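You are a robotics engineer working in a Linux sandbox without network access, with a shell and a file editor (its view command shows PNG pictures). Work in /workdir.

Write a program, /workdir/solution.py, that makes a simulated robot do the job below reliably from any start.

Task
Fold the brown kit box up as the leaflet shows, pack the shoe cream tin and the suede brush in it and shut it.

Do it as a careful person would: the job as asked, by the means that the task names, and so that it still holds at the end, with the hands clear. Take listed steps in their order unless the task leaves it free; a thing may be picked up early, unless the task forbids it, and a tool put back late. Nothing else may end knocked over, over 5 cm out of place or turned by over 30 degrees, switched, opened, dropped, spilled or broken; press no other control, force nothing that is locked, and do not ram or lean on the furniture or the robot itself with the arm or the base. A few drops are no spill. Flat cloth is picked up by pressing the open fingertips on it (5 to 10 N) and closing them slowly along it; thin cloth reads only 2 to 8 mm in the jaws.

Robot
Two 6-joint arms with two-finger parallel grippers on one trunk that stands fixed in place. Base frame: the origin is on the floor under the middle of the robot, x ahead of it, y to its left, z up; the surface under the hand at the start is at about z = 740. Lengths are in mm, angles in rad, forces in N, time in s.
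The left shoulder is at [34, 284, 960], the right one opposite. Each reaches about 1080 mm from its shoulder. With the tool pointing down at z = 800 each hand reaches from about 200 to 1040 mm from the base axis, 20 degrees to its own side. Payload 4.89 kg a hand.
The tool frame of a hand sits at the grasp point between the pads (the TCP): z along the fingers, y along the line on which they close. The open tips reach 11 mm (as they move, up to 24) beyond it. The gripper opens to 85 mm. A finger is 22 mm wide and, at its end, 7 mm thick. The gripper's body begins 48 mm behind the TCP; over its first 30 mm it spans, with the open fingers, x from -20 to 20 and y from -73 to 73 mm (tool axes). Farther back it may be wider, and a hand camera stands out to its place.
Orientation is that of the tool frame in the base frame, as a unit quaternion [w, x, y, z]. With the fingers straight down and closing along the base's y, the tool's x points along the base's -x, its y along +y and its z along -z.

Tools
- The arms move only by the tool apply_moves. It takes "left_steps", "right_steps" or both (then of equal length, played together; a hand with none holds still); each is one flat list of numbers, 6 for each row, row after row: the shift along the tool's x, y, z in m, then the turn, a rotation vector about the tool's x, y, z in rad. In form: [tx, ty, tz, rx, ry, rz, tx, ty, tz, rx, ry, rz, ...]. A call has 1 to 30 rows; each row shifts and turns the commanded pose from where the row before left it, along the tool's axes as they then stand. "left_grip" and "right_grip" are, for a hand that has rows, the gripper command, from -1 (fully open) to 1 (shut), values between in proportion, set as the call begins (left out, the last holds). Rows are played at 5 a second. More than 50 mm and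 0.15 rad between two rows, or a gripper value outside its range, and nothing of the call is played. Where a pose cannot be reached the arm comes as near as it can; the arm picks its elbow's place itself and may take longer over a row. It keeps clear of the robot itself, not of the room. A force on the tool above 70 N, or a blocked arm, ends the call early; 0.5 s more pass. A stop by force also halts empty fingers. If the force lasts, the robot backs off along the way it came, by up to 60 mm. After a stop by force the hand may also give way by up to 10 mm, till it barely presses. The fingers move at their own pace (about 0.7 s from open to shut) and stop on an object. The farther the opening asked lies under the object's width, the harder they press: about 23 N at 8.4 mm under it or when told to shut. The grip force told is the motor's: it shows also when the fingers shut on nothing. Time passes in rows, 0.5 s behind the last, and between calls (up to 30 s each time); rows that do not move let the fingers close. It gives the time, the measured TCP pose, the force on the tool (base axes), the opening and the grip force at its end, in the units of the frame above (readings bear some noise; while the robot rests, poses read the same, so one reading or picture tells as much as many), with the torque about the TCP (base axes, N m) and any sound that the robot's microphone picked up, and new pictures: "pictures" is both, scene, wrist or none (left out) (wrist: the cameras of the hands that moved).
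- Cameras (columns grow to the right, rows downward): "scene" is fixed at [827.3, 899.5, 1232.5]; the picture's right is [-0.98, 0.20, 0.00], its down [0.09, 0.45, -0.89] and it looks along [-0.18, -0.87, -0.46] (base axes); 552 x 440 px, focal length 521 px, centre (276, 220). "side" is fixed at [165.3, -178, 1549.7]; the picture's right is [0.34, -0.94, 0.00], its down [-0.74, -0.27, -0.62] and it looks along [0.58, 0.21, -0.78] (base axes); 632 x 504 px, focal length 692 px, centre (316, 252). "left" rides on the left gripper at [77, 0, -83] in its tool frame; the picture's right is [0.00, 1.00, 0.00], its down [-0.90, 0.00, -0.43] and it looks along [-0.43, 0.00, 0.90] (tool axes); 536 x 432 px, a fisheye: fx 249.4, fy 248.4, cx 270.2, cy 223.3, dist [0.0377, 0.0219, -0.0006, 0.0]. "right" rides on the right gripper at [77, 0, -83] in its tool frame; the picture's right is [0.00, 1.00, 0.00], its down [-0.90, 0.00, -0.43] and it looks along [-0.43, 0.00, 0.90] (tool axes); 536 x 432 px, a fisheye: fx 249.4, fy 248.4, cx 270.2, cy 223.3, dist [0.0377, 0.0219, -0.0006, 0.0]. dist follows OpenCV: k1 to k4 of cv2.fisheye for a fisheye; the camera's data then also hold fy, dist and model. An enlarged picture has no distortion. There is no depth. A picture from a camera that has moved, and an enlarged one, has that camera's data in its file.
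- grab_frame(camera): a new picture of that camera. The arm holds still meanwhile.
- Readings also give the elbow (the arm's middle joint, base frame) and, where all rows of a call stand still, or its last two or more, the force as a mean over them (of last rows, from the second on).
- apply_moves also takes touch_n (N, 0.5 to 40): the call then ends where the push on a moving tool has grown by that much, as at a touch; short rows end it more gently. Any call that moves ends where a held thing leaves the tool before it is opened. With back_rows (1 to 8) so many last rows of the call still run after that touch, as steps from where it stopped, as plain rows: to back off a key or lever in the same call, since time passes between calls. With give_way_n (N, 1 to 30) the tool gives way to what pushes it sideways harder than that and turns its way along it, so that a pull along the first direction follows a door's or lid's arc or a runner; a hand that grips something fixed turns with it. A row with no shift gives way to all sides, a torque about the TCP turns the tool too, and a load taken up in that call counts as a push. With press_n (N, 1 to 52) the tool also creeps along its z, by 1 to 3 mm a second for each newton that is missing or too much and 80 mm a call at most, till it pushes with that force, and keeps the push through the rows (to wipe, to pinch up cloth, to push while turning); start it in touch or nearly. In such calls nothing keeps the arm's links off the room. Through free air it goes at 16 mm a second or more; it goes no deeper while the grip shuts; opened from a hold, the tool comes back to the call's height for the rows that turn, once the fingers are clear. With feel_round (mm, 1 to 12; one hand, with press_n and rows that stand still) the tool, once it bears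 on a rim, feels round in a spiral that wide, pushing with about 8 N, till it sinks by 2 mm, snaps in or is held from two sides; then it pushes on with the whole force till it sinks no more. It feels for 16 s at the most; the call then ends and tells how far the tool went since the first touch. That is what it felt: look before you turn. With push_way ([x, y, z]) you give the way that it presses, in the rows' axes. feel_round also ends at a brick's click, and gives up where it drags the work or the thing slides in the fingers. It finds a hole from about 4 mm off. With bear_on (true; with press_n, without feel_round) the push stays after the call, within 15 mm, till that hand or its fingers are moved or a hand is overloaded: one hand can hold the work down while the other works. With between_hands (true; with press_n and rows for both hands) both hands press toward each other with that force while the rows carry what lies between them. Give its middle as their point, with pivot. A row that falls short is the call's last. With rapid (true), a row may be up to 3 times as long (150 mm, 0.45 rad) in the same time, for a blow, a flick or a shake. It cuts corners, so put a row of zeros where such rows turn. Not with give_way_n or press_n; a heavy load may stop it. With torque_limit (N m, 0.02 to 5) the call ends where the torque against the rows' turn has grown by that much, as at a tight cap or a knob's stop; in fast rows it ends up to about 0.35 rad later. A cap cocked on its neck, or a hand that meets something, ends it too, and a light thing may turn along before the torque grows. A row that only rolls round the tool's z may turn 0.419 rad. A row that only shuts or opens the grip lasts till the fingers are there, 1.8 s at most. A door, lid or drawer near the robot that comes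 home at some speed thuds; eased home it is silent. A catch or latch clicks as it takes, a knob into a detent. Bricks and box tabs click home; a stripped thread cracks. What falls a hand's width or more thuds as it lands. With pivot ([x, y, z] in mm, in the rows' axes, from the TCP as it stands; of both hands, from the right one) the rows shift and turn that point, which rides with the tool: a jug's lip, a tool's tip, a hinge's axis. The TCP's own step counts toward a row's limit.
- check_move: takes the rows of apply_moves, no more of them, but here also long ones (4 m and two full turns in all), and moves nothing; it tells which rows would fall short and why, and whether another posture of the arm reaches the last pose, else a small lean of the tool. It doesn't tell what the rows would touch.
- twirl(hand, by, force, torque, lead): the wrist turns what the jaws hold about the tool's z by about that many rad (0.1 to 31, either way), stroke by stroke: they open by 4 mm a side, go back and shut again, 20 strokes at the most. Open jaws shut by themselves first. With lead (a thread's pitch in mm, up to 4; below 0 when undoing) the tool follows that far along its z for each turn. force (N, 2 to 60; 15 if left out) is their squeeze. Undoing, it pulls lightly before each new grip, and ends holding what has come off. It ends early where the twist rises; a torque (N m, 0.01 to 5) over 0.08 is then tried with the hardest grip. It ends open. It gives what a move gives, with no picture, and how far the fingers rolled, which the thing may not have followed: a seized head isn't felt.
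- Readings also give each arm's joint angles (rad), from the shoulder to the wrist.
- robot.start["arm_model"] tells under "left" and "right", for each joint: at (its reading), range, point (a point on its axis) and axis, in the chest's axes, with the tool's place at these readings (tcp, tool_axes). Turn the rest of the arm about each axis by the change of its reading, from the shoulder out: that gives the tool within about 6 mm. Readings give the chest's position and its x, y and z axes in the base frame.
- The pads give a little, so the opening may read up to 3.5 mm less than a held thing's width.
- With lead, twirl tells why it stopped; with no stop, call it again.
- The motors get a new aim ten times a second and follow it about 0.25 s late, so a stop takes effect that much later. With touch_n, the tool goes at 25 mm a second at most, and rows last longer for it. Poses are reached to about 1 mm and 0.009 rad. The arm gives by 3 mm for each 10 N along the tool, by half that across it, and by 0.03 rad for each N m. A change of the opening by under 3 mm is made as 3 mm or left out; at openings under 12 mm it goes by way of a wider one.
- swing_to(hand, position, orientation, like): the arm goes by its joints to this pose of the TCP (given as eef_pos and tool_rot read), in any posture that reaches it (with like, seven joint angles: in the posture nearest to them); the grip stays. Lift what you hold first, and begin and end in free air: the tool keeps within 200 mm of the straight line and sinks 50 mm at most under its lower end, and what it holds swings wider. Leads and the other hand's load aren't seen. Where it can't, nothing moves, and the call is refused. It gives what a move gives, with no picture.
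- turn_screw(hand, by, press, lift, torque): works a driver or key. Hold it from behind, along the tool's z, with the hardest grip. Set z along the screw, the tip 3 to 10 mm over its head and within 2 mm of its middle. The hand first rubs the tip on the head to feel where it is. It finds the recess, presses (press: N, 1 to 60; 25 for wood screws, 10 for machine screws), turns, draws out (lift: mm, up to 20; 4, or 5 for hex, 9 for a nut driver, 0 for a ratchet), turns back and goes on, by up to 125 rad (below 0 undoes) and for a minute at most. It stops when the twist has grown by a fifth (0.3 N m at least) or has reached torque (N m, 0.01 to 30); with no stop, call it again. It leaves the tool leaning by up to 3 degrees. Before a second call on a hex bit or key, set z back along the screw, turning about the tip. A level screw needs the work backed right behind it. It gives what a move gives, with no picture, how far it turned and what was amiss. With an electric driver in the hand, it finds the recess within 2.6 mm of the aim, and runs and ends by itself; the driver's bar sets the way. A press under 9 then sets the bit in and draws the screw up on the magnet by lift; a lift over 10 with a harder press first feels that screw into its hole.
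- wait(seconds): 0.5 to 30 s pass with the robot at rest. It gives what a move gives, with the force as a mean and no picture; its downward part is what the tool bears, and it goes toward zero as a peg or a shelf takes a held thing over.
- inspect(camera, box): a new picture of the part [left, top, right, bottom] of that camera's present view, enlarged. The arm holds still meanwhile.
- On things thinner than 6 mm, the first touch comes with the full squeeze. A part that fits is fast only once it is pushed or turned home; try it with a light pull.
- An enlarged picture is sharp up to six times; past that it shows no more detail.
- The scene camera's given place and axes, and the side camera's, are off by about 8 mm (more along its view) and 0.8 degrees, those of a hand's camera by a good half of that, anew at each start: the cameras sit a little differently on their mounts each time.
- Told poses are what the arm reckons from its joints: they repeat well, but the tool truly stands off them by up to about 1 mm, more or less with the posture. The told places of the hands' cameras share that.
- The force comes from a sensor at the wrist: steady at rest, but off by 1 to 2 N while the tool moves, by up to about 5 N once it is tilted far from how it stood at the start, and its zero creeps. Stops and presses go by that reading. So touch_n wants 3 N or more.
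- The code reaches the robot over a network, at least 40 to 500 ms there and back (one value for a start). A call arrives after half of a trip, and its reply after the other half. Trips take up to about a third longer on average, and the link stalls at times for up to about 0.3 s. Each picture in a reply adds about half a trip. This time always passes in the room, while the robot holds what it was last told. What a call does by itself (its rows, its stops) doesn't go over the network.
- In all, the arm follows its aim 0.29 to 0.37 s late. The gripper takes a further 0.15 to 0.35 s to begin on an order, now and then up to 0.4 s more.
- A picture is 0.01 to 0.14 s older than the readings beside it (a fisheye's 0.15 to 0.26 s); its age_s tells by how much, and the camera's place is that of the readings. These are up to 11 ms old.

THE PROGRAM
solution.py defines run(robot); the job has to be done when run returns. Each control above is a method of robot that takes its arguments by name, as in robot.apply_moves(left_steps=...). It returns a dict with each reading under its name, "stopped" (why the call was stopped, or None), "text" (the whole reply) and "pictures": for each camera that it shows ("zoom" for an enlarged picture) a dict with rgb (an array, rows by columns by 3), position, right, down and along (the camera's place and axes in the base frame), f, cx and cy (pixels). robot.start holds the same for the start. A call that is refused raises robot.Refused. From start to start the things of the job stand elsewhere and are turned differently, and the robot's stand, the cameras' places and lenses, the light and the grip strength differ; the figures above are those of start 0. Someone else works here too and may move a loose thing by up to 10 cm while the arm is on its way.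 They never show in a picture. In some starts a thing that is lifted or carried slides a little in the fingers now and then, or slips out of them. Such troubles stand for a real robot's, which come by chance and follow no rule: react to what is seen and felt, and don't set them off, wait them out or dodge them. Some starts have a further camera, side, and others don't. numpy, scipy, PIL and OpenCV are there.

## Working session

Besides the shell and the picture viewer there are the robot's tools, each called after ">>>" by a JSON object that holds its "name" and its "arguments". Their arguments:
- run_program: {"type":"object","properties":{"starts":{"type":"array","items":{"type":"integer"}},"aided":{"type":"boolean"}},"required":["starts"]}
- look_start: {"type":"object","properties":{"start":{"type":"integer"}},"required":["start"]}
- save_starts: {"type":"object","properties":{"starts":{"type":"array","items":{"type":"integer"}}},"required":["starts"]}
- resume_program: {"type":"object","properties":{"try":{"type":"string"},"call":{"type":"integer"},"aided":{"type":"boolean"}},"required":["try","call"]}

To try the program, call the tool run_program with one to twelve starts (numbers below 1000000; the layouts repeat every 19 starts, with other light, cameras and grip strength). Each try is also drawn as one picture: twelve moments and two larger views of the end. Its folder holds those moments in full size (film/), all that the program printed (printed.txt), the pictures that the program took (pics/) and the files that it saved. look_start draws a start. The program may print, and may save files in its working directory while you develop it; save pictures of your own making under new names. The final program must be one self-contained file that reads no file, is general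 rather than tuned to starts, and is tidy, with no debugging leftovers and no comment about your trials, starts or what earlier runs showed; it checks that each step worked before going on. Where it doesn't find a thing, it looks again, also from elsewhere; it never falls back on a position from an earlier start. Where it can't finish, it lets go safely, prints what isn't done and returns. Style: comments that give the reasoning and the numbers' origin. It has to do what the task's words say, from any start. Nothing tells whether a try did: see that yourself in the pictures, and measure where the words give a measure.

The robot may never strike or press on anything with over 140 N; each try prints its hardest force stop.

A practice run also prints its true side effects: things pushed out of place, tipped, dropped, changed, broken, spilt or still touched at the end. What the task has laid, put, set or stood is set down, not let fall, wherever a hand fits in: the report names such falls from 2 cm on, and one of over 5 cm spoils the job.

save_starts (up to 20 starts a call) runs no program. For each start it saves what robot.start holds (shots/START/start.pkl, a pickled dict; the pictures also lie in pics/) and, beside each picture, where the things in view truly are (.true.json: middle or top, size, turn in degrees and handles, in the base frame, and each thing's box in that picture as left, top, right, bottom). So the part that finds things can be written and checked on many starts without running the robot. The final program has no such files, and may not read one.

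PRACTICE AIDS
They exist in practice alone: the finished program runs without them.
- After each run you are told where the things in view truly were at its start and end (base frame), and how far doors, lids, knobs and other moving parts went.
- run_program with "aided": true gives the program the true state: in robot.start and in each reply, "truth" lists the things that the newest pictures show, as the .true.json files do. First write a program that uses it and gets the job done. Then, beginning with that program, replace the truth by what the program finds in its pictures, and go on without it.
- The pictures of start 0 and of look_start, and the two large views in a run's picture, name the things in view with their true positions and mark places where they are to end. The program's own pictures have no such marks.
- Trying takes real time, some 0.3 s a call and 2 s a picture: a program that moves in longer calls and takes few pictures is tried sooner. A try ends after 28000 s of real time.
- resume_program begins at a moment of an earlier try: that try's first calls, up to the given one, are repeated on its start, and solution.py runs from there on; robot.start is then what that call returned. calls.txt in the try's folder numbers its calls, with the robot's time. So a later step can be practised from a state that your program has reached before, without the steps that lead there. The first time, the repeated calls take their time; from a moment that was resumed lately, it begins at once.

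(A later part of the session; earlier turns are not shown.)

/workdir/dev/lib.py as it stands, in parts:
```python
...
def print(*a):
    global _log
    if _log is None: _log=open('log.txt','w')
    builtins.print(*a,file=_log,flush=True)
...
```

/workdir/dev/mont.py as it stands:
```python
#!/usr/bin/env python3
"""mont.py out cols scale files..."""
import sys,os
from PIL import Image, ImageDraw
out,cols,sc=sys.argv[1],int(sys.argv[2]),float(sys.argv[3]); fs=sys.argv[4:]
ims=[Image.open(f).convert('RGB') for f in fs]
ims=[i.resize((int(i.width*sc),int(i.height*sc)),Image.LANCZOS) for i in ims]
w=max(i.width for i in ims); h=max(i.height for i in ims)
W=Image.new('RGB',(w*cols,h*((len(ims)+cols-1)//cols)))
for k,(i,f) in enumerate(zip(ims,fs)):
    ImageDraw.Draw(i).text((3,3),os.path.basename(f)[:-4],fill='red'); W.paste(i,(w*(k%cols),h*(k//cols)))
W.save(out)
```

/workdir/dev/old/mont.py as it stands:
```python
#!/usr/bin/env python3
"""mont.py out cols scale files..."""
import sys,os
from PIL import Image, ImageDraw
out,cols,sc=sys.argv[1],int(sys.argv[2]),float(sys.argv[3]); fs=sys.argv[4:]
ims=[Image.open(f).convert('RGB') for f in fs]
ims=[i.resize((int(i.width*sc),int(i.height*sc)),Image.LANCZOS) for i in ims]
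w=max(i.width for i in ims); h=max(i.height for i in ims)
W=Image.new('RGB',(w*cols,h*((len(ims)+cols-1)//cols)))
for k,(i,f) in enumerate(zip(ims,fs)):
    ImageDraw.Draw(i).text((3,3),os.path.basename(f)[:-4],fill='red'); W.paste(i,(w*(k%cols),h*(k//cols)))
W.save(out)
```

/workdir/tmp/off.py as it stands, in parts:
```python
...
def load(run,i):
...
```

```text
truly, at the end (base frame, mm): brown kit box middle [623.0, 22.0, 741.0], turned -69.0 degrees; shoe cream tin middle [641.0, -21.0, 753.0], turned -18.0 degrees; brown kit box inside top [625.0, 22.0, 743.0], turned -69.0 degrees; suede brush middle [612.0, 58.0, 755.0], turned 21.0 degrees; brown kit box wall top middle [550.0, -7.0, 793.0], turned to 89.6 degrees (shut 90.0, open 0.0); brown kit box lid middle [630.0, 24.0, 792.0], turned to 92.5 degrees (shut 90.0, open 0.0); brown kit box lid flap middle [558.0, -4.0, 771.0], turned to 87.2 degrees (shut 90.0, open 0.0); brown kit box inner wall middle [554.0, -5.0, 767.0], turned to 89.6 degrees (shut 90.0, open 0.0); brown kit box front wall middle [547.0, -8.0, 767.0], turned to 89.4 degrees (shut 90.0, open 0.0); brown kit box left front ear middle [526.0, 56.0, 767.0], turned to 89.6 degrees (shut 90.0, open 0.0); brown kit box right front ear middle [574.0, -69.0, 766.0], turned to 89.6 degrees (shut 90.0, open 0.0); brown kit box left lid wing middle [594.0, 109.0, 773.0], turned to 90.8 degrees (shut 90.0, open 0.0); brown kit box right lid wing middle [660.0, -62.0, 773.0], turned to 91.3 degrees (shut 90.0, open 0.0); brown kit box left side middle [589.0, 112.0, 767.0], turned to 90.4 degrees (shut 90.0, open 0.0); brown kit box right side middle [658.0, -68.0, 767.0], turned to 91.0 degrees (shut 90.0, open 0.0); brown kit box back wall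 middle [700.0, 52.0, 767.0], turned to 87.5 degrees (shut 90.0, open 0.0)
truly, parts that move: brown kit box right front ear turns from 90 (shut) to 0 (open) degrees: -0 at the start, -15.7 to 164.2 on the way, 89.6 at the end; brown kit box left side turns from 90 (shut) to 0 (open) degrees: 0 at the start, 0 to 142.4 on the way, 90.4 at the end; brown kit box left front ear turns from 90 (shut) to 0 (open) degrees: -0 at the start, -16.9 to 163.9 on the way, 89.6 at the end; brown kit box right side turns from 90 (shut) to 0 (open) degrees: 0 at the start, 0 to 142 on the way, 91 at the end; brown kit box left back ear turns from 90 (shut) to 0 (open) degrees: 0 at the start, -16.8 to 162.6 on the way, 89.5 at the end; brown kit box front wall turns from 90 (shut) to 0 (open) degrees: -0 at the start, -0 to 91.3 on the way, 89.4 at the end; brown kit box wall top turns from 90 (shut) to 0 (open) degrees: -0 at the start, -0 to 98.5 on the way, 89.6 at the end; brown kit box inner wall turns from 90 (shut) to 0 (open) degrees: -0 at the start, -0 to 109.2 on the way, 89.6 at the end
The box is folded, packed and shut.

start 118: the program ran to its end; ended at 896 s after 419 calls; force stops 0; side effects: none; picture: runs/064_start118/film.png
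truly, at the start (base frame, mm): brown kit box middle [746.0, 65.0, 741.0], turned -41.0 degrees; shoe cream tin middle [542.0, -84.0, 750.0], turned -118.0 degrees; brown kit box inside top [747.0, 66.0, 743.0], turned -41.0 degrees; suede brush middle [559.0, -184.0, 752.0], turned 67.0 degrees; brown kit box left side middle [653.0, 145.0, 741.0], turned to 0.0 degrees (shut 90.0, open 0.0); brown kit box left back ear middle [723.0, 225.0, 741.0], turned to 0.0 degrees (shut 90.0, open 0.0); brown kit box left front ear middle [583.0, 63.0, 741.0], turned to -0.0 degrees (shut 90.0, open 0.0); brown kit box left lid wing middle [800.0, 299.0, 741.0], turned to 0.0 degrees (shut 90.0, open 0.0); brown kit box inner wall middle [638.0, -60.0, 741.0], turned to -0.0 degrees (shut 90.0, open 0.0); brown kit box right front ear middle [768.0, -96.0, 741.0], turned to -0.0 degrees (shut 90.0, open 0.0); brown kit box wall top middle [657.0, -38.0, 741.0], turned to -0.0 degrees (shut 90.0, open 0.0); brown kit box back wall middle [816.0, 146.0, 741.0], turned to -0.0 degrees (shut 90.0, open 0.0); brown kit box front wall middle [676.0, -16.0, 741.0], turned to -0.0 degrees (shut 90.0, open 0.0); brown kit box lid middle [882.0, 223.0, 741.0], turned to 0.0 degrees (shut 90.0, open 0.0); brown kit box right side middle [838.0, -15.0, 741.0], turned to 0.0 degrees (shut 90.0, open 0.0)
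truly, at the end (base frame, mm): brown kit box middle [700.0, -40.0, 741.0], turned -1.0 degrees; shoe cream tin middle [746.0, -42.0, 753.0], turned 90.0 degrees; brown kit box inside top [700.0, -39.0, 743.0], turned -1.0 degrees; suede brush middle [663.0, -39.0, 755.0], turned -92.0 degrees; brown kit box wall top middle [698.0, -119.0, 793.0], turned to 89.7 degrees (shut 90.0, open 0.0); brown kit box lid middle [700.0, -33.0, 792.0], turned to 92.5 degrees (shut 90.0, open 0.0); brown kit box lid flap middle [698.0, -110.0, 771.0], turned to 87.2 degrees (shut 90.0, open 0.0); brown kit box inner wall middle [698.0, -115.0, 767.0], turned to 89.5 degrees (shut 90.0, open 0.0); brown kit box front wall middle [698.0, -122.0, 767.0], turned to 89.4 degrees (shut 90.0, open 0.0); brown kit box right front ear middle [766.0, -120.0, 767.0], turned to 89.6 degrees (shut 90.0, open 0.0); brown kit box left front ear middle [631.0, -117.0, 767.0], turned to 89.6 degrees (shut 90.0, open 0.0); brown kit box right lid wing middle [792.0, -39.0, 773.0], turned to 89.0 degrees (shut 90.0, open 0.0); brown kit box left lid wing middle [608.0, -34.0, 773.0], turned to 89.2 degrees (shut 90.0, open 0.0); brown kit box right side middle [797.0, -43.0, 767.0], turned to 89.3 degrees (shut 90.0, open 0.0); brown kit box left side middle [604.0, -38.0, 767.0], turned to 90.6 degrees (shut 90.0, open 0.0); brown kit box back wall middle [702.0, 42.0, 767.0], turned to 87.5 degrees (shut 90.0, open 0.0)
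truly, parts that move: brown kit box left side turns from 90 (shut) to 0 (open) degrees: 0 at the start, 0 to 142.4 on the way, 90.6 at the end; brown kit box left back ear turns from 90 (shut) to 0 (open) degrees: 0 at the start, -16.8 to 161.3 on the way, 89.5 at the end; brown kit box left front ear turns from 90 (shut) to 0 (open) degrees: -0 at the start, -16.8 to 161.2 on the way, 89.6 at the end; brown kit box left lid wing turns from 90 (shut) to 0 (open) degrees: 0 at the start, 0 to 164.6 on the way, 89.2 at the end; brown kit box inner wall turns from 90 (shut) to 0 (open) degrees: -0 at the start, -0 to 109.7 on the way, 89.5 at the end; brown kit box right front ear turns from 90 (shut) to 0 (open) degrees: -0 at the start, -12.8 to 160.6 on the way, 89.6 at the end; brown kit box wall top turns from 90 (shut) to 0 (open) degrees: -0 at the start, -0 to 98.1 on the way, 89.7 at the end; brown kit box back wall turns from 90 (shut) to 0 (open) degrees: -0 at the start, -0 to 90.5 on the way, 87.5 at the end
suede brush packed: the suede brush has slipped out of the jaws
The box is folded, packed and shut.

start 119: the program ran to its end; ended at 799 s after 383 calls; force stops 0; side effects: none; picture: runs/064_start119/film.png
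truly, at the start (base frame, mm): brown kit box middle [700.0, 132.0, 741.0], turned -28.0 degrees; shoe cream tin middle [481.0, -33.0, 750.0], turned -144.0 degrees; brown kit box inside top [701.0, 134.0, 743.0], turned -28.0 degrees; suede brush middle [620.0, -144.0, 752.0], turned -79.0 degrees; brown kit box left side middle [592.0, 190.0, 741.0], turned to 0.0 degrees (shut 90.0, open 0.0); brown kit box left back ear middle [643.0, 284.0, 741.0], turned to 0.0 degrees (shut 90.0, open 0.0); brown kit box back wall middle [751.0, 227.0, 741.0], turned to -0.0 degrees (shut 90.0, open 0.0); brown kit box left front ear middle [542.0, 95.0, 741.0], turned to -0.0 degrees (shut 90.0, open 0.0); brown kit box left lid wing middle [702.0, 373.0, 741.0], turned to 0.0 degrees (shut 90.0, open 0.0); brown kit box inner wall middle [623.0, -13.0, 741.0], turned to -0.0 degrees (shut 90.0, open 0.0); brown kit box front wall middle [650.0, 38.0, 741.0], turned to -0.0 degrees (shut 90.0, open 0.0); brown kit box lid middle [799.0, 317.0, 741.0], turned to -0.0 degrees (shut 90.0, open 0.0); brown kit box wall top middle [636.0, 12.0, 741.0], turned to -0.0 degrees (shut 90.0, open 0.0); brown kit box right front ear middle [757.0, -20.0, 741.0], turned to -0.0 degrees (shut 90.0, open 0.0); brown kit box right side middle [808.0, 75.0, 741.0], turned to 0.0 degrees (shut 90.0, open 0.0); brown kit box right back ear middle [858.0, 169.0, 741.0], turned to 0.0 degrees (shut 90.0, open 0.0)
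truly, at the end (base frame, mm): brown kit box middle [695.0, 28.0, 741.0], turned 1.0 degrees; shoe cream tin middle [741.0, 29.0, 753.0], turned 7.0 degrees; brown kit box inside top [695.0, 30.0, 743.0], turned 1.0 degrees; suede brush middle [660.0, 26.0, 755.0], turned -90.0 degrees; brown kit box wall top middle [696.0, -50.0, 793.0], turned to 89.4 degrees (shut 90.0, open 0.0); brown kit box lid middle [695.0, 36.0, 792.0], turned to 92.5 degrees (shut 90.0, open 0.0); brown kit box lid flap middle [696.0, -42.0, 771.0], turned to 87.2 degrees (shut 90.0, open 0.0); brown kit box inner wall middle [696.0, -46.0, 767.0], turned to 89.9 degrees (shut 90.0, open 0.0); brown kit box front wall middle [696.0, -53.0, 767.0], turned to 89.4 degrees (shut 90.0, open 0.0); brown kit box right front ear middle [764.0, -49.0, 767.0], turned to 89.6 degrees (shut 90.0, open 0.0); brown kit box left front ear middle [629.0, -51.0, 767.0], turned to 89.6 degrees (shut 90.0, open 0.0); brown kit box right lid wing middle [787.0, 33.0, 773.0], turned to 90.2 degrees (shut 90.0, open 0.0); brown kit box left lid wing middle [604.0, 31.0, 773.0], turned to 92.3 degrees (shut 90.0, open 0.0); brown kit box right side middle [792.0, 30.0, 767.0], turned to 89.3 degrees (shut 90.0, open 0.0); brown kit box left side middle [599.0, 27.0, 767.0], turned to 91.0 degrees (shut 90.0, open 0.0); brown kit box back wall middle [694.0, 111.0, 767.0], turned to 87.5 degrees (shut 90.0, open 0.0)
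truly, parts that move: brown kit box left side turns from 90 (shut) to 0 (open) degrees: 0 at the start, 0 to 143.3 on the way, 91 at the end; brown kit box left back ear turns from 90 (shut) to 0 (open) degrees: 0 at the start, -19.3 to 163.8 on the way, 89.5 at the end; brown kit box back wall turns from 90 (shut) to 0 (open) degrees: -0 at the start, -0.1 to 90.5 on the way, 87.5 at the end; brown kit box left front ear turns from 90 (shut) to 0 (open) degrees: -0 at the start, -19.3 to 166.1 on the way, 89.6 at the end; brown kit box left lid wing turns from 90 (shut) to 0 (open) degrees: 0 at the start, 0 to 168 on the way, 92.3 at the end; brown kit box inner wall turns from 90 (shut) to 0 (open) degrees: -0 at the start, -0 to 108.8 on the way, 89.9 at the end; brown kit box front wall turns from 90 (shut) to 0 (open) degrees: -0 at the start, -0 to 91.3 on the way, 89.4 at the end; brown kit box lid turns from 90 (shut) to 0 (open) degrees: -0 at the start, -0.6 to 92.5 on the way, 92.5 at the end
The box is folded, packed and shut.

start 120: the program ran to its end; ended at 832 s after 368 calls; force stops 0; side effects: none; picture: runs/064_start120/film.png
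truly, at the start (base frame, mm): brown kit box middle [620.0, 89.0, 741.0], turned -55.0 degrees; shoe cream tin middle [395.0, -33.0, 750.0], turned -147.0 degrees; brown kit box inside top [622.0, 90.0, 743.0], turned -55.0 degrees; suede brush middle [420.0, -164.0, 752.0], turned -61.0 degrees; brown kit box left side middle [550.0, 189.0, 741.0], turned to 0.0 degrees (shut 90.0, open 0.0); brown kit box left back ear middle [638.0, 250.0, 741.0], turned to 0.0 degrees (shut 90.0, open 0.0); brown kit box back wall middle [708.0, 150.0, 741.0], turned to -0.0 degrees (shut 90.0, open 0.0); brown kit box left front ear middle [462.0, 127.0, 741.0], turned to -0.0 degrees (shut 90.0, open 0.0); brown kit box left lid wing middle [730.0, 302.0, 741.0], turned to 0.0 degrees (shut 90.0, open 0.0); brown kit box right front ear middle [603.0, -73.0, 741.0], turned to -0.0 degrees (shut 90.0, open 0.0); brown kit box front wall middle [533.0, 27.0, 741.0], turned to -0.0 degrees (shut 90.0, open 0.0); brown kit box lid middle [792.0, 209.0, 741.0], turned to 0.0 degrees (shut 90.0, open 0.0); leaflet middle [843.0, -138.0, 873.0], turned -138.0 degrees; brown kit box wall top middle [509.0, 10.0, 741.0], turned to -0.0 degrees (shut 90.0, open 0.0); brown kit box inner wall middle [486.0, -6.0, 741.0], turned to -0.0 degrees (shut 90.0, open 0.0); brown kit box right side middle [691.0, -11.0, 741.0], turned to 0.0 degrees (shut 90.0, open 0.0)
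truly, at the end (base frame, mm): brown kit box middle [609.0, 87.0, 741.0], turned -56.0 degrees; shoe cream tin middle [632.0, 50.0, 753.0], turned -53.0 degrees; brown kit box inside top [611.0, 88.0, 743.0], turned -56.0 degrees; suede brush middle [586.0, 117.0, 755.0], turned -145.0 degrees; brown kit box wall top middle [544.0, 42.0, 793.0], turned to 90.3 degrees (shut 90.0, open 0.0); brown kit box lid middle [615.0, 91.0, 792.0], turned to 92.5 degrees (shut 90.0, open 0.0); brown kit box lid flap middle [551.0, 47.0, 771.0], turned to 87.1 degrees (shut 90.0, open 0.0); brown kit box inner wall middle [548.0, 45.0, 767.0], turned to 88.9 degrees (shut 90.0, open 0.0); brown kit box front wall middle [542.0, 41.0, 767.0], turned to 89.4 degrees (shut 90.0, open 0.0); brown kit box right front ear middle [583.0, -13.0, 767.0], turned to 89.6 degrees (shut 90.0, open 0.0); brown kit box left front ear middle [507.0, 98.0, 767.0], turned to 89.6 degrees (shut 90.0, open 0.0); brown kit box right lid wing middle [664.0, 13.0, 773.0], turned to 90.6 degrees (shut 90.0, open 0.0); brown kit box left lid wing middle [561.0, 165.0, 773.0], turned to 91.0 degrees (shut 90.0, open 0.0); brown kit box right side middle [664.0, 7.0, 767.0], turned to 89.3 degrees (shut 90.0, open 0.0); brown kit box left side middle [555.0, 166.0, 767.0], turned to 91.0 degrees (shut 90.0, open 0.0); brown kit box back wall middle [678.0, 133.0, 767.0], turned to 87.5 degrees (shut 90.0, open 0.0)
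truly, parts that move: brown kit box left side turns from 90 (shut) to 0 (open) degrees: 0 at the start, 0 to 144.3 on the way, 91 at the end; brown kit box left back ear turns from 90 (shut) to 0 (open) degrees: 0 at the start, -21.9 to 162.8 on the way, 89.5 at the end; brown kit box back wall turns from 90 (shut) to 0 (open) degrees: -0 at the start, -0 to 90.5 on the way, 87.5 at the end; brown kit box left front ear turns from 90 (shut) to 0 (open) degrees: -0 at the start, -21.9 to 164.2 on the way, 89.6 at the end; brown kit box left lid wing turns from 90 (shut) to 0 (open) degrees: 0 at the start, 0 to 164.9 on the way, 91 at the end; brown kit box right front ear turns from 90 (shut) to 0 (open) degrees: -0 at the start, -14.5 to 162.7 on the way, 89.6 at the end; brown kit box front wall turns from 90 (shut) to 0 (open) degrees: -0 at the start, -0 to 91.3 on the way, 89.4 at the end; brown kit box lid turns from 90 (shut) to 0 (open) degrees: 0 at the start, -0.6 to 92.5 on the way, 92.5 at the end
The box is folded, packed and shut.

start 121: the program ran to its end; ended at 727 s after 371 calls; force stops 0; side effects: none; picture: runs/064_start121/film.png
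truly, at the start (base frame, mm): brown kit box middle [624.0, 24.0, 741.0], turned -58.0 degrees; shoe cream tin middle [435.0, -154.0, 750.0], turned -134.0 degrees; brown kit box inside top [626.0, 25.0, 743.0], turned -58.0 degrees; suede brush middle [486.0, -241.0, 752.0], turned -68.0 degrees; brown kit box left side middle [560.0, 128.0, 741.0], turned to 0.0 degrees (shut 90.0, open 0.0); brown kit box left back ear middle [651.0, 184.0, 741.0], turned to 0.0 degrees (shut 90.0, open 0.0); brown kit box left front ear middle [469.0, 71.0, 741.0], turned to -0.0 degrees (shut 90.0, open 0.0); brown kit box back wall middle [716.0, 80.0, 741.0], turned to -0.0 degrees (shut 90.0, open 0.0); brown kit box left lid wing middle [747.0, 230.0, 741.0], turned to 0.0 degrees (shut 90.0, open 0.0); brown kit box front wall middle [533.0, -32.0, 741.0], turned to -0.0 degrees (shut 90.0, open 0.0); brown kit box lid middle [803.0, 134.0, 741.0], turned to 0.0 degrees (shut 90.0, open 0.0); brown kit box wall top middle [509.0, -48.0, 741.0], turned to -0.0 degrees (shut 90.0, open 0.0); brown kit box right front ear middle [597.0, -136.0, 741.0], turned to -0.0 degrees (shut 90.0, open 0.0); brown kit box inner wall middle [484.0, -63.0, 741.0], turned to -0.0 degrees (shut 90.0, open 0.0); brown kit box right side middle [689.0, -80.0, 741.0], turned to 0.0 degrees (shut 90.0, open 0.0); brown kit box right back ear middle [779.0, -24.0, 741.0], turned to 0.0 degrees (shut 90.0, open 0.0)
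truly, at the end (base frame, mm): brown kit box middle [617.0, 27.0, 741.0], turned -58.0 degrees; shoe cream tin middle [639.0, -9.0, 753.0], turned -44.0 degrees; brown kit box inside top [619.0, 28.0, 743.0], turned -58.0 degrees; suede brush middle [595.0, 57.0, 755.0], turned -148.0 degrees; brown kit box wall top middle [551.0, -15.0, 792.0], turned to 90.7 degrees (shut 90.0, open 0.0); brown kit box lid middle [623.0, 30.0, 792.0], turned to 92.6 degrees (shut 90.0, open 0.0); brown kit box lid flap middle [558.0, -11.0, 771.0], turned to 87.1 degrees (shut 90.0, open 0.0); brown kit box inner wall middle [554.0, -13.0, 767.0], turned to 88.5 degrees (shut 90.0, open 0.0); brown kit box front wall middle [548.0, -17.0, 767.0], turned to 89.4 degrees (shut 90.0, open 0.0); brown kit box left front ear middle [515.0, 41.0, 767.0], turned to 89.6 degrees (shut 90.0, open 0.0); brown kit box right front ear middle [587.0, -72.0, 767.0], turned to 89.6 degrees (shut 90.0, open 0.0); brown kit box left lid wing middle [571.0, 107.0, 773.0], turned to 89.7 degrees (shut 90.0, open 0.0); brown kit box right lid wing middle [670.0, -49.0, 773.0], turned to 89.4 degrees (shut 90.0, open 0.0); brown kit box left side middle [566.0, 108.0, 767.0], turned to 90.8 degrees (shut 90.0, open 0.0); brown kit box right side middle [669.0, -55.0, 767.0], turned to 89.3 degrees (shut 90.0, open 0.0); brown kit box back wall middle [687.0, 71.0, 767.0], turned to 87.5 degrees (shut 90.0, open 0.0)
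truly, parts that move: brown kit box left side turns from 90 (shut) to 0 (open) degrees: 0 at the start, 0 to 144.1 on the way, 90.8 at the end; brown kit box left back ear turns from 90 (shut) to 0 (open) degrees: 0 at the start, -21.3 to 164.1 on the way, 89.5 at the end; brown kit box left front ear turns from 90 (shut) to 0 (open) degrees: -0 at the start, -21.4 to 167 on the way, 89.6 at the end; brown kit box back wall turns from 90 (shut) to 0 (open) degrees: -0 at the start, -0 to 90.5 on the way, 87.5 at the end; brown kit box left lid wing turns from 90 (shut) to 0 (open) degrees: 0 at the start, 0 to 164 on the way, 89.7 at the end; brown kit box front wall turns from 90 (shut) to 0 (open) degrees: -0 at the start, -0 to 91.2 on the way, 89.4 at the end; brown kit box lid turns from 90 (shut) to 0 (open) degrees: 0 at the start, -0.5 to 92.6 on the way, 92.6 at the end; brown kit box wall top turns from 90 (shut) to 0 (open) degrees: -0 at the start, -0.1 to 98.3 on the way, 90.7 at the end
shoe cream tin packed: the shoe cream tin has been moved
The box is folded, packed and shut.

start 122: the program ran to its end; ended at 850 s after 395 calls; force stops 0; side effects: none; picture: runs/064_start122/film.png
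truly, at the start (base frame, mm): brown kit box middle [627.0, -33.0, 741.0], turned -12.0 degrees; shoe cream tin middle [369.0, -175.0, 750.0], turned -132.0 degrees; brown kit box inside top [627.0, -31.0, 743.0], turned -12.0 degrees; suede brush middle [448.0, -224.0, 752.0], turned 68.0 degrees; brown kit box left back ear middle [528.0, 96.0, 741.0], turned to 0.0 degrees (shut 90.0, open 0.0); brown kit box left lid wing middle [560.0, 198.0, 741.0], turned to 0.0 degrees (shut 90.0, open 0.0); brown kit box back wall middle [648.0, 72.0, 741.0], turned to -0.0 degrees (shut 90.0, open 0.0); brown kit box lid middle [668.0, 172.0, 741.0], turned to -0.0 degrees (shut 90.0, open 0.0); brown kit box left side middle [507.0, -8.0, 741.0], turned to 0.0 degrees (shut 90.0, open 0.0); brown kit box lid flap middle [688.0, 268.0, 741.0], turned to 0.0 degrees (shut 90.0, open 0.0); brown kit box right back ear middle [768.0, 47.0, 741.0], turned to 0.0 degrees (shut 90.0, open 0.0); brown kit box inner wall middle [594.0, -194.0, 741.0], turned to -0.0 degrees (shut 90.0, open 0.0); brown kit box right lid wing middle [779.0, 153.0, 741.0], turned to 0.0 degrees (shut 90.0, open 0.0); brown kit box left front ear middle [486.0, -114.0, 741.0], turned to -0.0 degrees (shut 90.0, open 0.0); brown kit box wall top middle [599.0, -166.0, 741.0], turned to -0.0 degrees (shut 90.0, open 0.0); brown kit box front wall middle [605.0, -138.0, 741.0], turned to -0.0 degrees (shut 90.0, open 0.0)
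truly, at the end (base frame, mm): brown kit box middle [623.0, -35.0, 741.0], turned -12.0 degrees; shoe cream tin middle [667.0, -44.0, 753.0], turned -84.0 degrees; brown kit box inside top [623.0, -33.0, 743.0], turned -12.0 degrees; suede brush middle [587.0, -25.0, 755.0], turned 78.0 degrees; brown kit box wall top middle [606.0, -111.0, 793.0], turned to 89.5 degrees (shut 90.0, open 0.0); brown kit box lid middle [624.0, -28.0, 792.0], turned to 91.8 degrees (shut 90.0, open 0.0); brown kit box lid flap middle [608.0, -104.0, 771.0], turned to 88.0 degrees (shut 90.0, open 0.0); brown kit box inner wall middle [607.0, -108.0, 767.0], turned to 89.7 degrees (shut 90.0, open 0.0); brown kit box front wall middle [606.0, -115.0, 767.0], turned to 89.4 degrees (shut 90.0, open 0.0); brown kit box right front ear middle [673.0, -125.0, 767.0], turned to 89.6 degrees (shut 90.0, open 0.0); brown kit box left front ear middle [541.0, -97.0, 767.0], turned to 89.6 degrees (shut 90.0, open 0.0); brown kit box right lid wing middle [714.0, -50.0, 773.0], turned to 89.5 degrees (shut 90.0, open 0.0); brown kit box left lid wing middle [534.0, -12.0, 773.0], turned to 92.2 degrees (shut 90.0, open 0.0); brown kit box right side middle [717.0, -55.0, 767.0], turned to 89.2 degrees (shut 90.0, open 0.0); brown kit box left side middle [529.0, -15.0, 767.0], turned to 90.9 degrees (shut 90.0, open 0.0); brown kit box back wall middle [640.0, 46.0, 767.0], turned to 88.2 degrees (shut 90.0, open 0.0)
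truly, parts that move: brown kit box left back ear turns from 90 (shut) to 0 (open) degrees: 0 at the start, -19 to 164.7 on the way, 89.5 at the end; brown kit box left lid wing turns from 90 (shut) to 0 (open) degrees: 0 at the start, 0 to 168.7 on the way, 92.2 at the end; brown kit box back wall turns from 90 (shut) to 0 (open) degrees: -0 at the start, -0.1 to 90.5 on the way, 88.2 at the end; brown kit box lid turns from 90 (shut) to 0 (open) degrees: -0 at the start, -0.5 to 91.8 on the way, 91.8 at the end; brown kit box left side turns from 90 (shut) to 0 (open) degrees: 0 at the start, 0 to 143.2 on the way, 90.9 at the end; brown kit box lid flap turns from 90 (shut) to 0 (open) degrees: 0 at the start, 0 to 121.1 on the way, 88 at the end; brown kit box right back ear turns from 90 (shut) to 0 (open) degrees: 0 at the start, -16.1 to 162.4 on the way, 89.5 at the end; brown kit box inner wall turns from 90 (shut) to 0 (open) degrees: -0 at the start, -0 to 108.8 on the way, 89.7 at the end
The box is folded, packed and shut.

start 123: the program ran to its end; ended at 795 s after 375 calls; force stops 0; side effects: none; picture: runs/064_start123/film.png
truly, at the start (base frame, mm): brown kit box middle [656.0, 168.0, 741.0], turned -47.0 degrees; shoe cream tin middle [341.0, -22.0, 750.0], turned -121.0 degrees; brown kit box inside top [657.0, 169.0, 743.0], turned -47.0 degrees; suede brush middle [538.0, -175.0, 752.0], turned -1.0 degrees; brown kit box left side middle [572.0, 257.0, 741.0], turned to 0.0 degrees (shut 90.0, open 0.0); brown kit box left back ear middle [650.0, 330.0, 741.0], turned to 0.0 degrees (shut 90.0, open 0.0); brown kit box back wall middle [734.0, 241.0, 741.0], turned to -0.0 degrees (shut 90.0, open 0.0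); brown kit box left front ear middle [494.0, 184.0, 741.0], turned to -0.0 degrees (shut 90.0, open 0.0); brown kit box front wall middle [578.0, 95.0, 741.0], turned to -0.0 degrees (shut 90.0, open 0.0); brown kit box left lid wing middle [735.0, 395.0, 741.0], turned to 0.0 degrees (shut 90.0, open 0.0); brown kit box wall top middle [556.0, 75.0, 741.0], turned to -0.0 degrees (shut 90.0, open 0.0); brown kit box lid middle [809.0, 311.0, 741.0], turned to 0.0 degrees (shut 90.0, open 0.0); brown kit box inner wall middle [536.0, 56.0, 741.0], turned to -0.0 degrees (shut 90.0, open 0.0); brown kit box right side middle [739.0, 79.0, 741.0], turned to 0.0 degrees (shut 90.0, open 0.0); brown kit box right front ear middle [661.0, 6.0, 741.0], turned to -0.0 degrees (shut 90.0, open 0.0); brown kit box right back ear middle [817.0, 152.0, 741.0], turned to 0.0 degrees (shut 90.0, open 0.0)
truly, at the end (base frame, mm): brown kit box middle [528.0, 66.0, 741.0], turned -47.0 degrees; shoe cream tin middle [558.0, 35.0, 753.0], turned -19.0 degrees; brown kit box inside top [529.0, 67.0, 743.0], turned -47.0 degrees; suede brush middle [504.0, 97.0, 755.0], turned 42.0 degrees; brown kit box wall top middle [470.0, 13.0, 793.0], turned to 89.8 degrees (shut 90.0, open 0.0); brown kit box lid middle [533.0, 71.0, 792.0], turned to 92.6 degrees (shut 90.0, open 0.0); brown kit box lid flap middle [476.0, 18.0, 771.0], turned to 87.1 degrees (shut 90.0, open 0.0); brown kit box inner wall middle [473.0, 15.0, 767.0], turned to 89.4 degrees (shut 90.0, open 0.0); brown kit box front wall middle [468.0, 10.0, 767.0], turned to 89.4 degrees (shut 90.0, open 0.0); brown kit box left front ear middle [425.0, 62.0, 767.0], turned to 89.6 degrees (shut 90.0, open 0.0); brown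 kit box right front ear middle [516.0, -37.0, 767.0], turned to 89.6 degrees (shut 90.0, open 0.0); brown kit box left lid wing middle [469.0, 136.0, 773.0], turned to 90.5 degrees (shut 90.0, open 0.0); brown kit box right lid wing middle [593.0, 1.0, 773.0], turned to 90.8 degrees (shut 90.0, open 0.0); brown kit box left side middle [463.0, 137.0, 767.0], turned to 90.6 degrees (shut 90.0, open 0.0); brown kit box right side middle [594.0, -5.0, 767.0], turned to 89.3 degrees (shut 90.0, open 0.0); brown kit box back wall middle [589.0, 122.0, 767.0], turned to 87.5 degrees (shut 90.0, open 0.0)
truly, parts that move: brown kit box left side turns from 90 (shut) to 0 (open) degrees: 0 at the start, 0 to 143.5 on the way, 90.6 at the end; brown kit box left back ear turns from 90 (shut) to 0 (open) degrees: 0 at the start, -19.7 to 162.6 on the way, 89.5 at the end; brown kit box back wall turns from 90 (shut) to 0 (open) degrees: -0 at the start, -0.1 to 90.5 on the way, 87.5 at the end; brown kit box left front ear turns from 90 (shut) to 0 (open) degrees: -0 at the start, -19.8 to 166.4 on the way, 89.6 at the end; brown kit box front wall turns from 90 (shut) to 0 (open) degrees: -0 at the start, -0 to 91.3 on the way, 89.4 at the end; brown kit box left lid wing turns from 90 (shut) to 0 (open) degrees: 0 at the start, 0 to 165 on the way, 90.5 at the end; brown kit box wall top turns from 90 (shut) to 0 (open) degrees: -0 at the start, -0 to 98.7 on the way, 89.8 at the end; brown kit box lid turns from 90 (shut) to 0 (open) degrees: 0 at the start, -0.6 to 92.6 on the way, 92.6 at the end
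The box is folded, packed and shut.
```

```bash
cd /workdir; ls runs/064_start112; for s in 112 118; do echo == $s; grep -n -i "held thing" runs/064_start$s/calls.txt | cut -c1-300; done; sed -n 1,3p runs/064_start112/calls.txt | cut -c1-300
```

```text
calls.txt
film
film.png
pics
printed.txt
solution.py
== 112
== 118
1 1.9 s apply_moves
2 5.8 s apply_moves
3 9.6 s apply_moves
```

View /workdir/runs/064_start118/film.png

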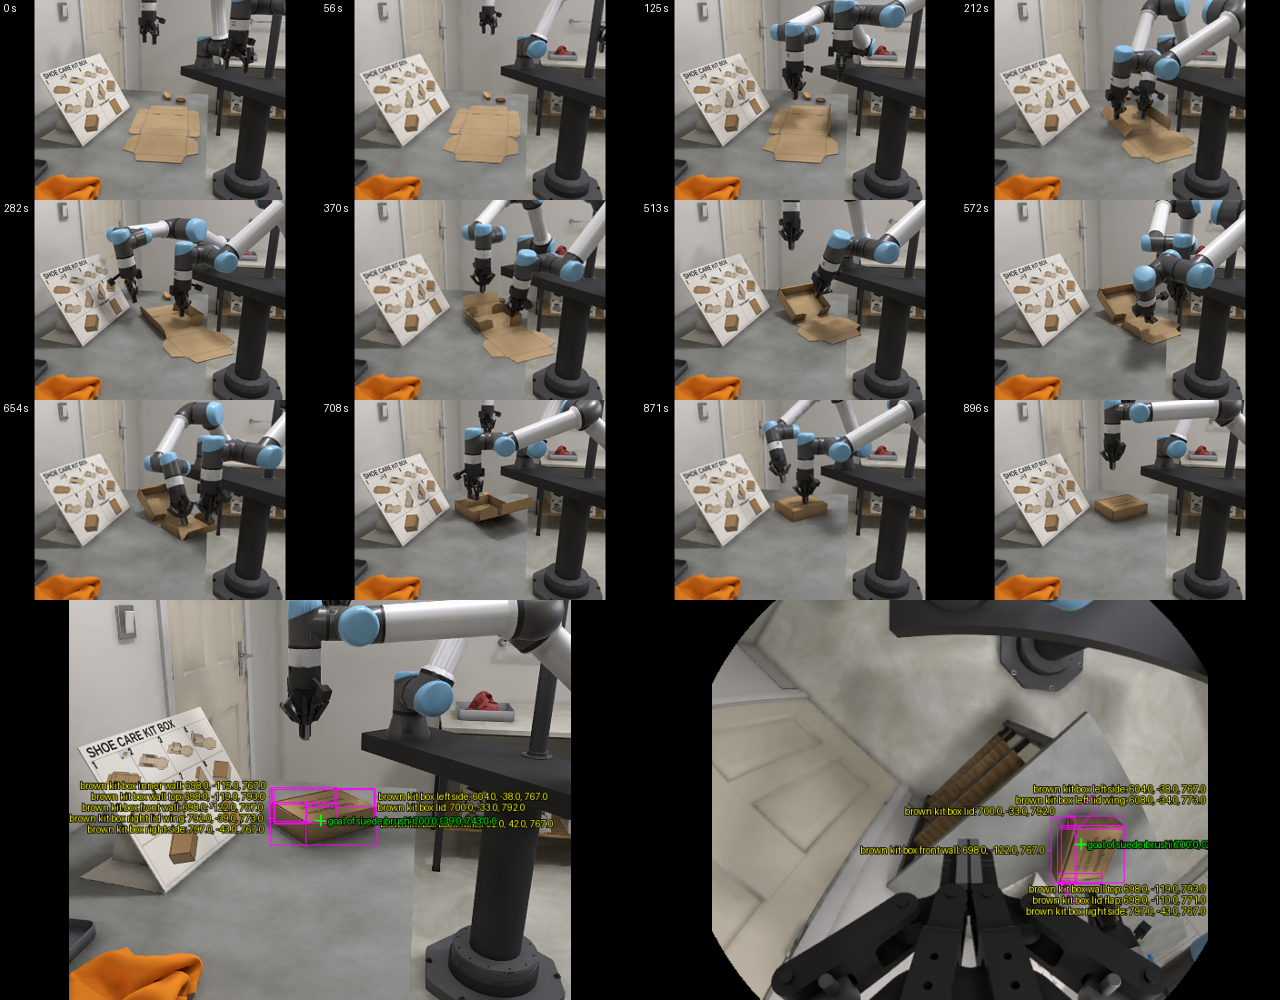

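```bash
cd /workdir; for s in 112 118; do echo == $s; ls runs/064_start$s/pics | grep png | tail -42 | tr '\n' ' '; echo; sed -n '300,400p' runs/064_start$s/calls.txt | awk '{printf "%s:%s:%s ",$1,$2,substr($4,1,1)}'; echo; done
```

```text
== 112
307_left.png 308_right.png 309_scene.png 312_left.png 313_right.png 314_scene.png 320_left.png 321_right.png 322_scene.png 325_right.png 329_right.png 334_left.png 335_right.png 336_scene.png 339_left.png 341_left.png 344_right.png 346_right.png 350_left.png 354_left.png 357_left.png 358_right.png 359_scene.png 364_left.png 366_left.png 370_left.png 373_left.png 374_right.png 375_scene.png 380_left.png 383_left.png 384_right.png 385_scene.png 408_left.png 409_right.png 410_scene.png 413_left.png 414_right.png 415_scene.png 420_left.png 421_right.png 422_scene.png 
300:665.9:g 301:666.3:g 302:666.8:g 303:672.8:a 304:678.7:a 305:679.0:g 306:683.7:a 307:683.9:g 308:688.5:a 309:693.2:a 310:693.5:g 311:698.2:a 312:698.5:g 313:703.0:a 314:708.8:a 315:709.1:g 316:711.0:a 317:713.8:a 318:716.1:a 319:716.4:g 320:718.5:a 321:721.9:a 322:722.1:g 323:722.5:g 324:723.0:g 325:725.4:a 326:728.2:a 327:730.6:a 328:732.7:a 329:733.0:g 330:737.2:a 331:737.5:g 332:739.9:a 333:742.7:a 334:745.0:a 335:745.3:g 336:747.8:a 337:752.4:a 338:752.7:g 339:753.1:g 340:753.5:g 341:755.9:a 342:758.8:a 343:761.1:a 344:763.3:a 345:763.5:g 346:773.9:a 347:779.0:a 348:779.3:g 349:779.7:g 350:780.1:g 351:782.1:a 352:784.0:a 353:790.5:a 354:796.6:a 355:799.0:a 356:800.7:a 357:802.4:a 358:806.4:a 359:808.5:a 360:810.6:a 361:812.8:a 362:814.9:a 363:817.0:a 364:818.6:a 365:821.3:a 366:823.2:a 367:825.2:a 368:827.1:a 369:829.1:a 370:830.6:a 371:832.7:a 372:833.0:g 373:833.4:g 374:833.8:g 375:841.4:a 376:844.2:a 377:844.5:g 378:844.9:g 379:845.3:g 380:847.4:a 381:851.1:a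 382:853.2:a 383:855.3:a 384:855.6:g 385:856.0:g 386:856.4:g 
== 118
335_left.png 336_right.png 337_scene.png 340_left.png 341_right.png 342_scene.png 348_left.png 349_right.png 350_scene.png 353_left.png 357_left.png 360_left.png 361_right.png 362_scene.png 367_left.png 371_right.png 375_right.png 378_left.png 379_right.png 380_scene.png 383_left.png 385_left.png 388_right.png 390_right.png 394_right.png 398_right.png 401_left.png 402_right.png 403_scene.png 408_right.png 412_left.png 413_right.png 414_scene.png 437_left.png 438_right.png 439_scene.png 442_left.png 443_right.png 444_scene.png 449_left.png 450_right.png 451_scene.png 
300:645.7:a 301:649.4:a 302:650.9:a 303:654.0:a 304:655.9:a 305:656.0:g 306:656.2:g 307:656.4:g 308:663.5:a 309:668.6:a 310:668.8:g 311:669.0:g 312:669.1:g 313:671.0:a 314:673.5:a 315:676.4:a 316:678.5:a 317:680.4:a 318:680.5:g 319:680.7:g 320:680.9:g 321:686.5:a 322:692.8:a 323:692.9:g 324:694.5:a 325:697.0:a 326:699.3:a 327:699.5:g 328:701.3:a 329:707.2:a 330:707.3:g 331:707.5:g 332:707.7:g 333:709.7:a 334:712.4:a 335:714.5:a 336:716.4:a 337:716.5:g 338:723.5:a 339:725.2:a 340:730.1:a 341:730.2:g 342:732.5:a 343:735.0:a 344:737.3:a 345:737.4:g 346:739.5:a 347:741.0:a 348:741.1:g 349:741.2:g 350:741.4:g 351:746.5:a 352:752.7:a 353:752.8:g 354:757.2:a 355:757.3:g 356:762.5:a 357:766.6:a 358:766.7:g 359:771.1:a 360:771.3:g 361:774.9:a 362:782.8:a 363:782.9:g 364:785.1:a 365:787.6:a 366:789.9:a 367:790.0:g 368:792.4:a 369:798.5:a 370:798.7:g 371:798.9:g 372:799.0:g 373:801.1:a 374:803.9:a 375:806.0:a 376:807.9:a 377:808.0:g 378:821.0:a 379:821.9:a 380:827.4:a 381:827.5:g 382:827.7:g 383:827.9:g 384:829.5:a 385:831.2:a 386:838.4:a 387:844.2:a 388:846.3:a 389:847.8:a 390:849.3:a 391:853.0:a 392:854.9:a 393:856.8:a 394:858.7:a 395:860.6:a 396:862.5:a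 397:863.9:a 398:866.4:a 399:868.1:a 400:869.8:a 
```

```bash
cd /workdir; python3 dev/mont.py tmp/m.png 4 0.6 runs/064_start112/pics/{325_right,329_right,334_left,335_right}.png runs/064_start118/pics/{371_right,375_right,379_right,388_right}.png; python3 - <<'EOF'
import json
for s,fs in ((112,('325_right','329_right','335_right','350_left','354_left')),(118,('371_right','375_right','379_right','394_right','398_right'))):
    for f in fs:
        j=json.load(open(f'/workdir/runs/064_start{s}/pics/{f}.json')); print(s,f,[round(x) for x in j['position']])
EOF
```

```text
112 325_right [290, -124, 939]
112 329_right [290, -125, 848]
112 335_right [432, -116, 993]
112 350_left [394, 6, 936]
112 354_left [392, 6, 847]
118 371_right [530, -251, 943]
118 375_right [531, -255, 854]
118 379_right [530, -256, 994]
118 394_right [529, -253, 941]
118 398_right [532, -256, 851]
```

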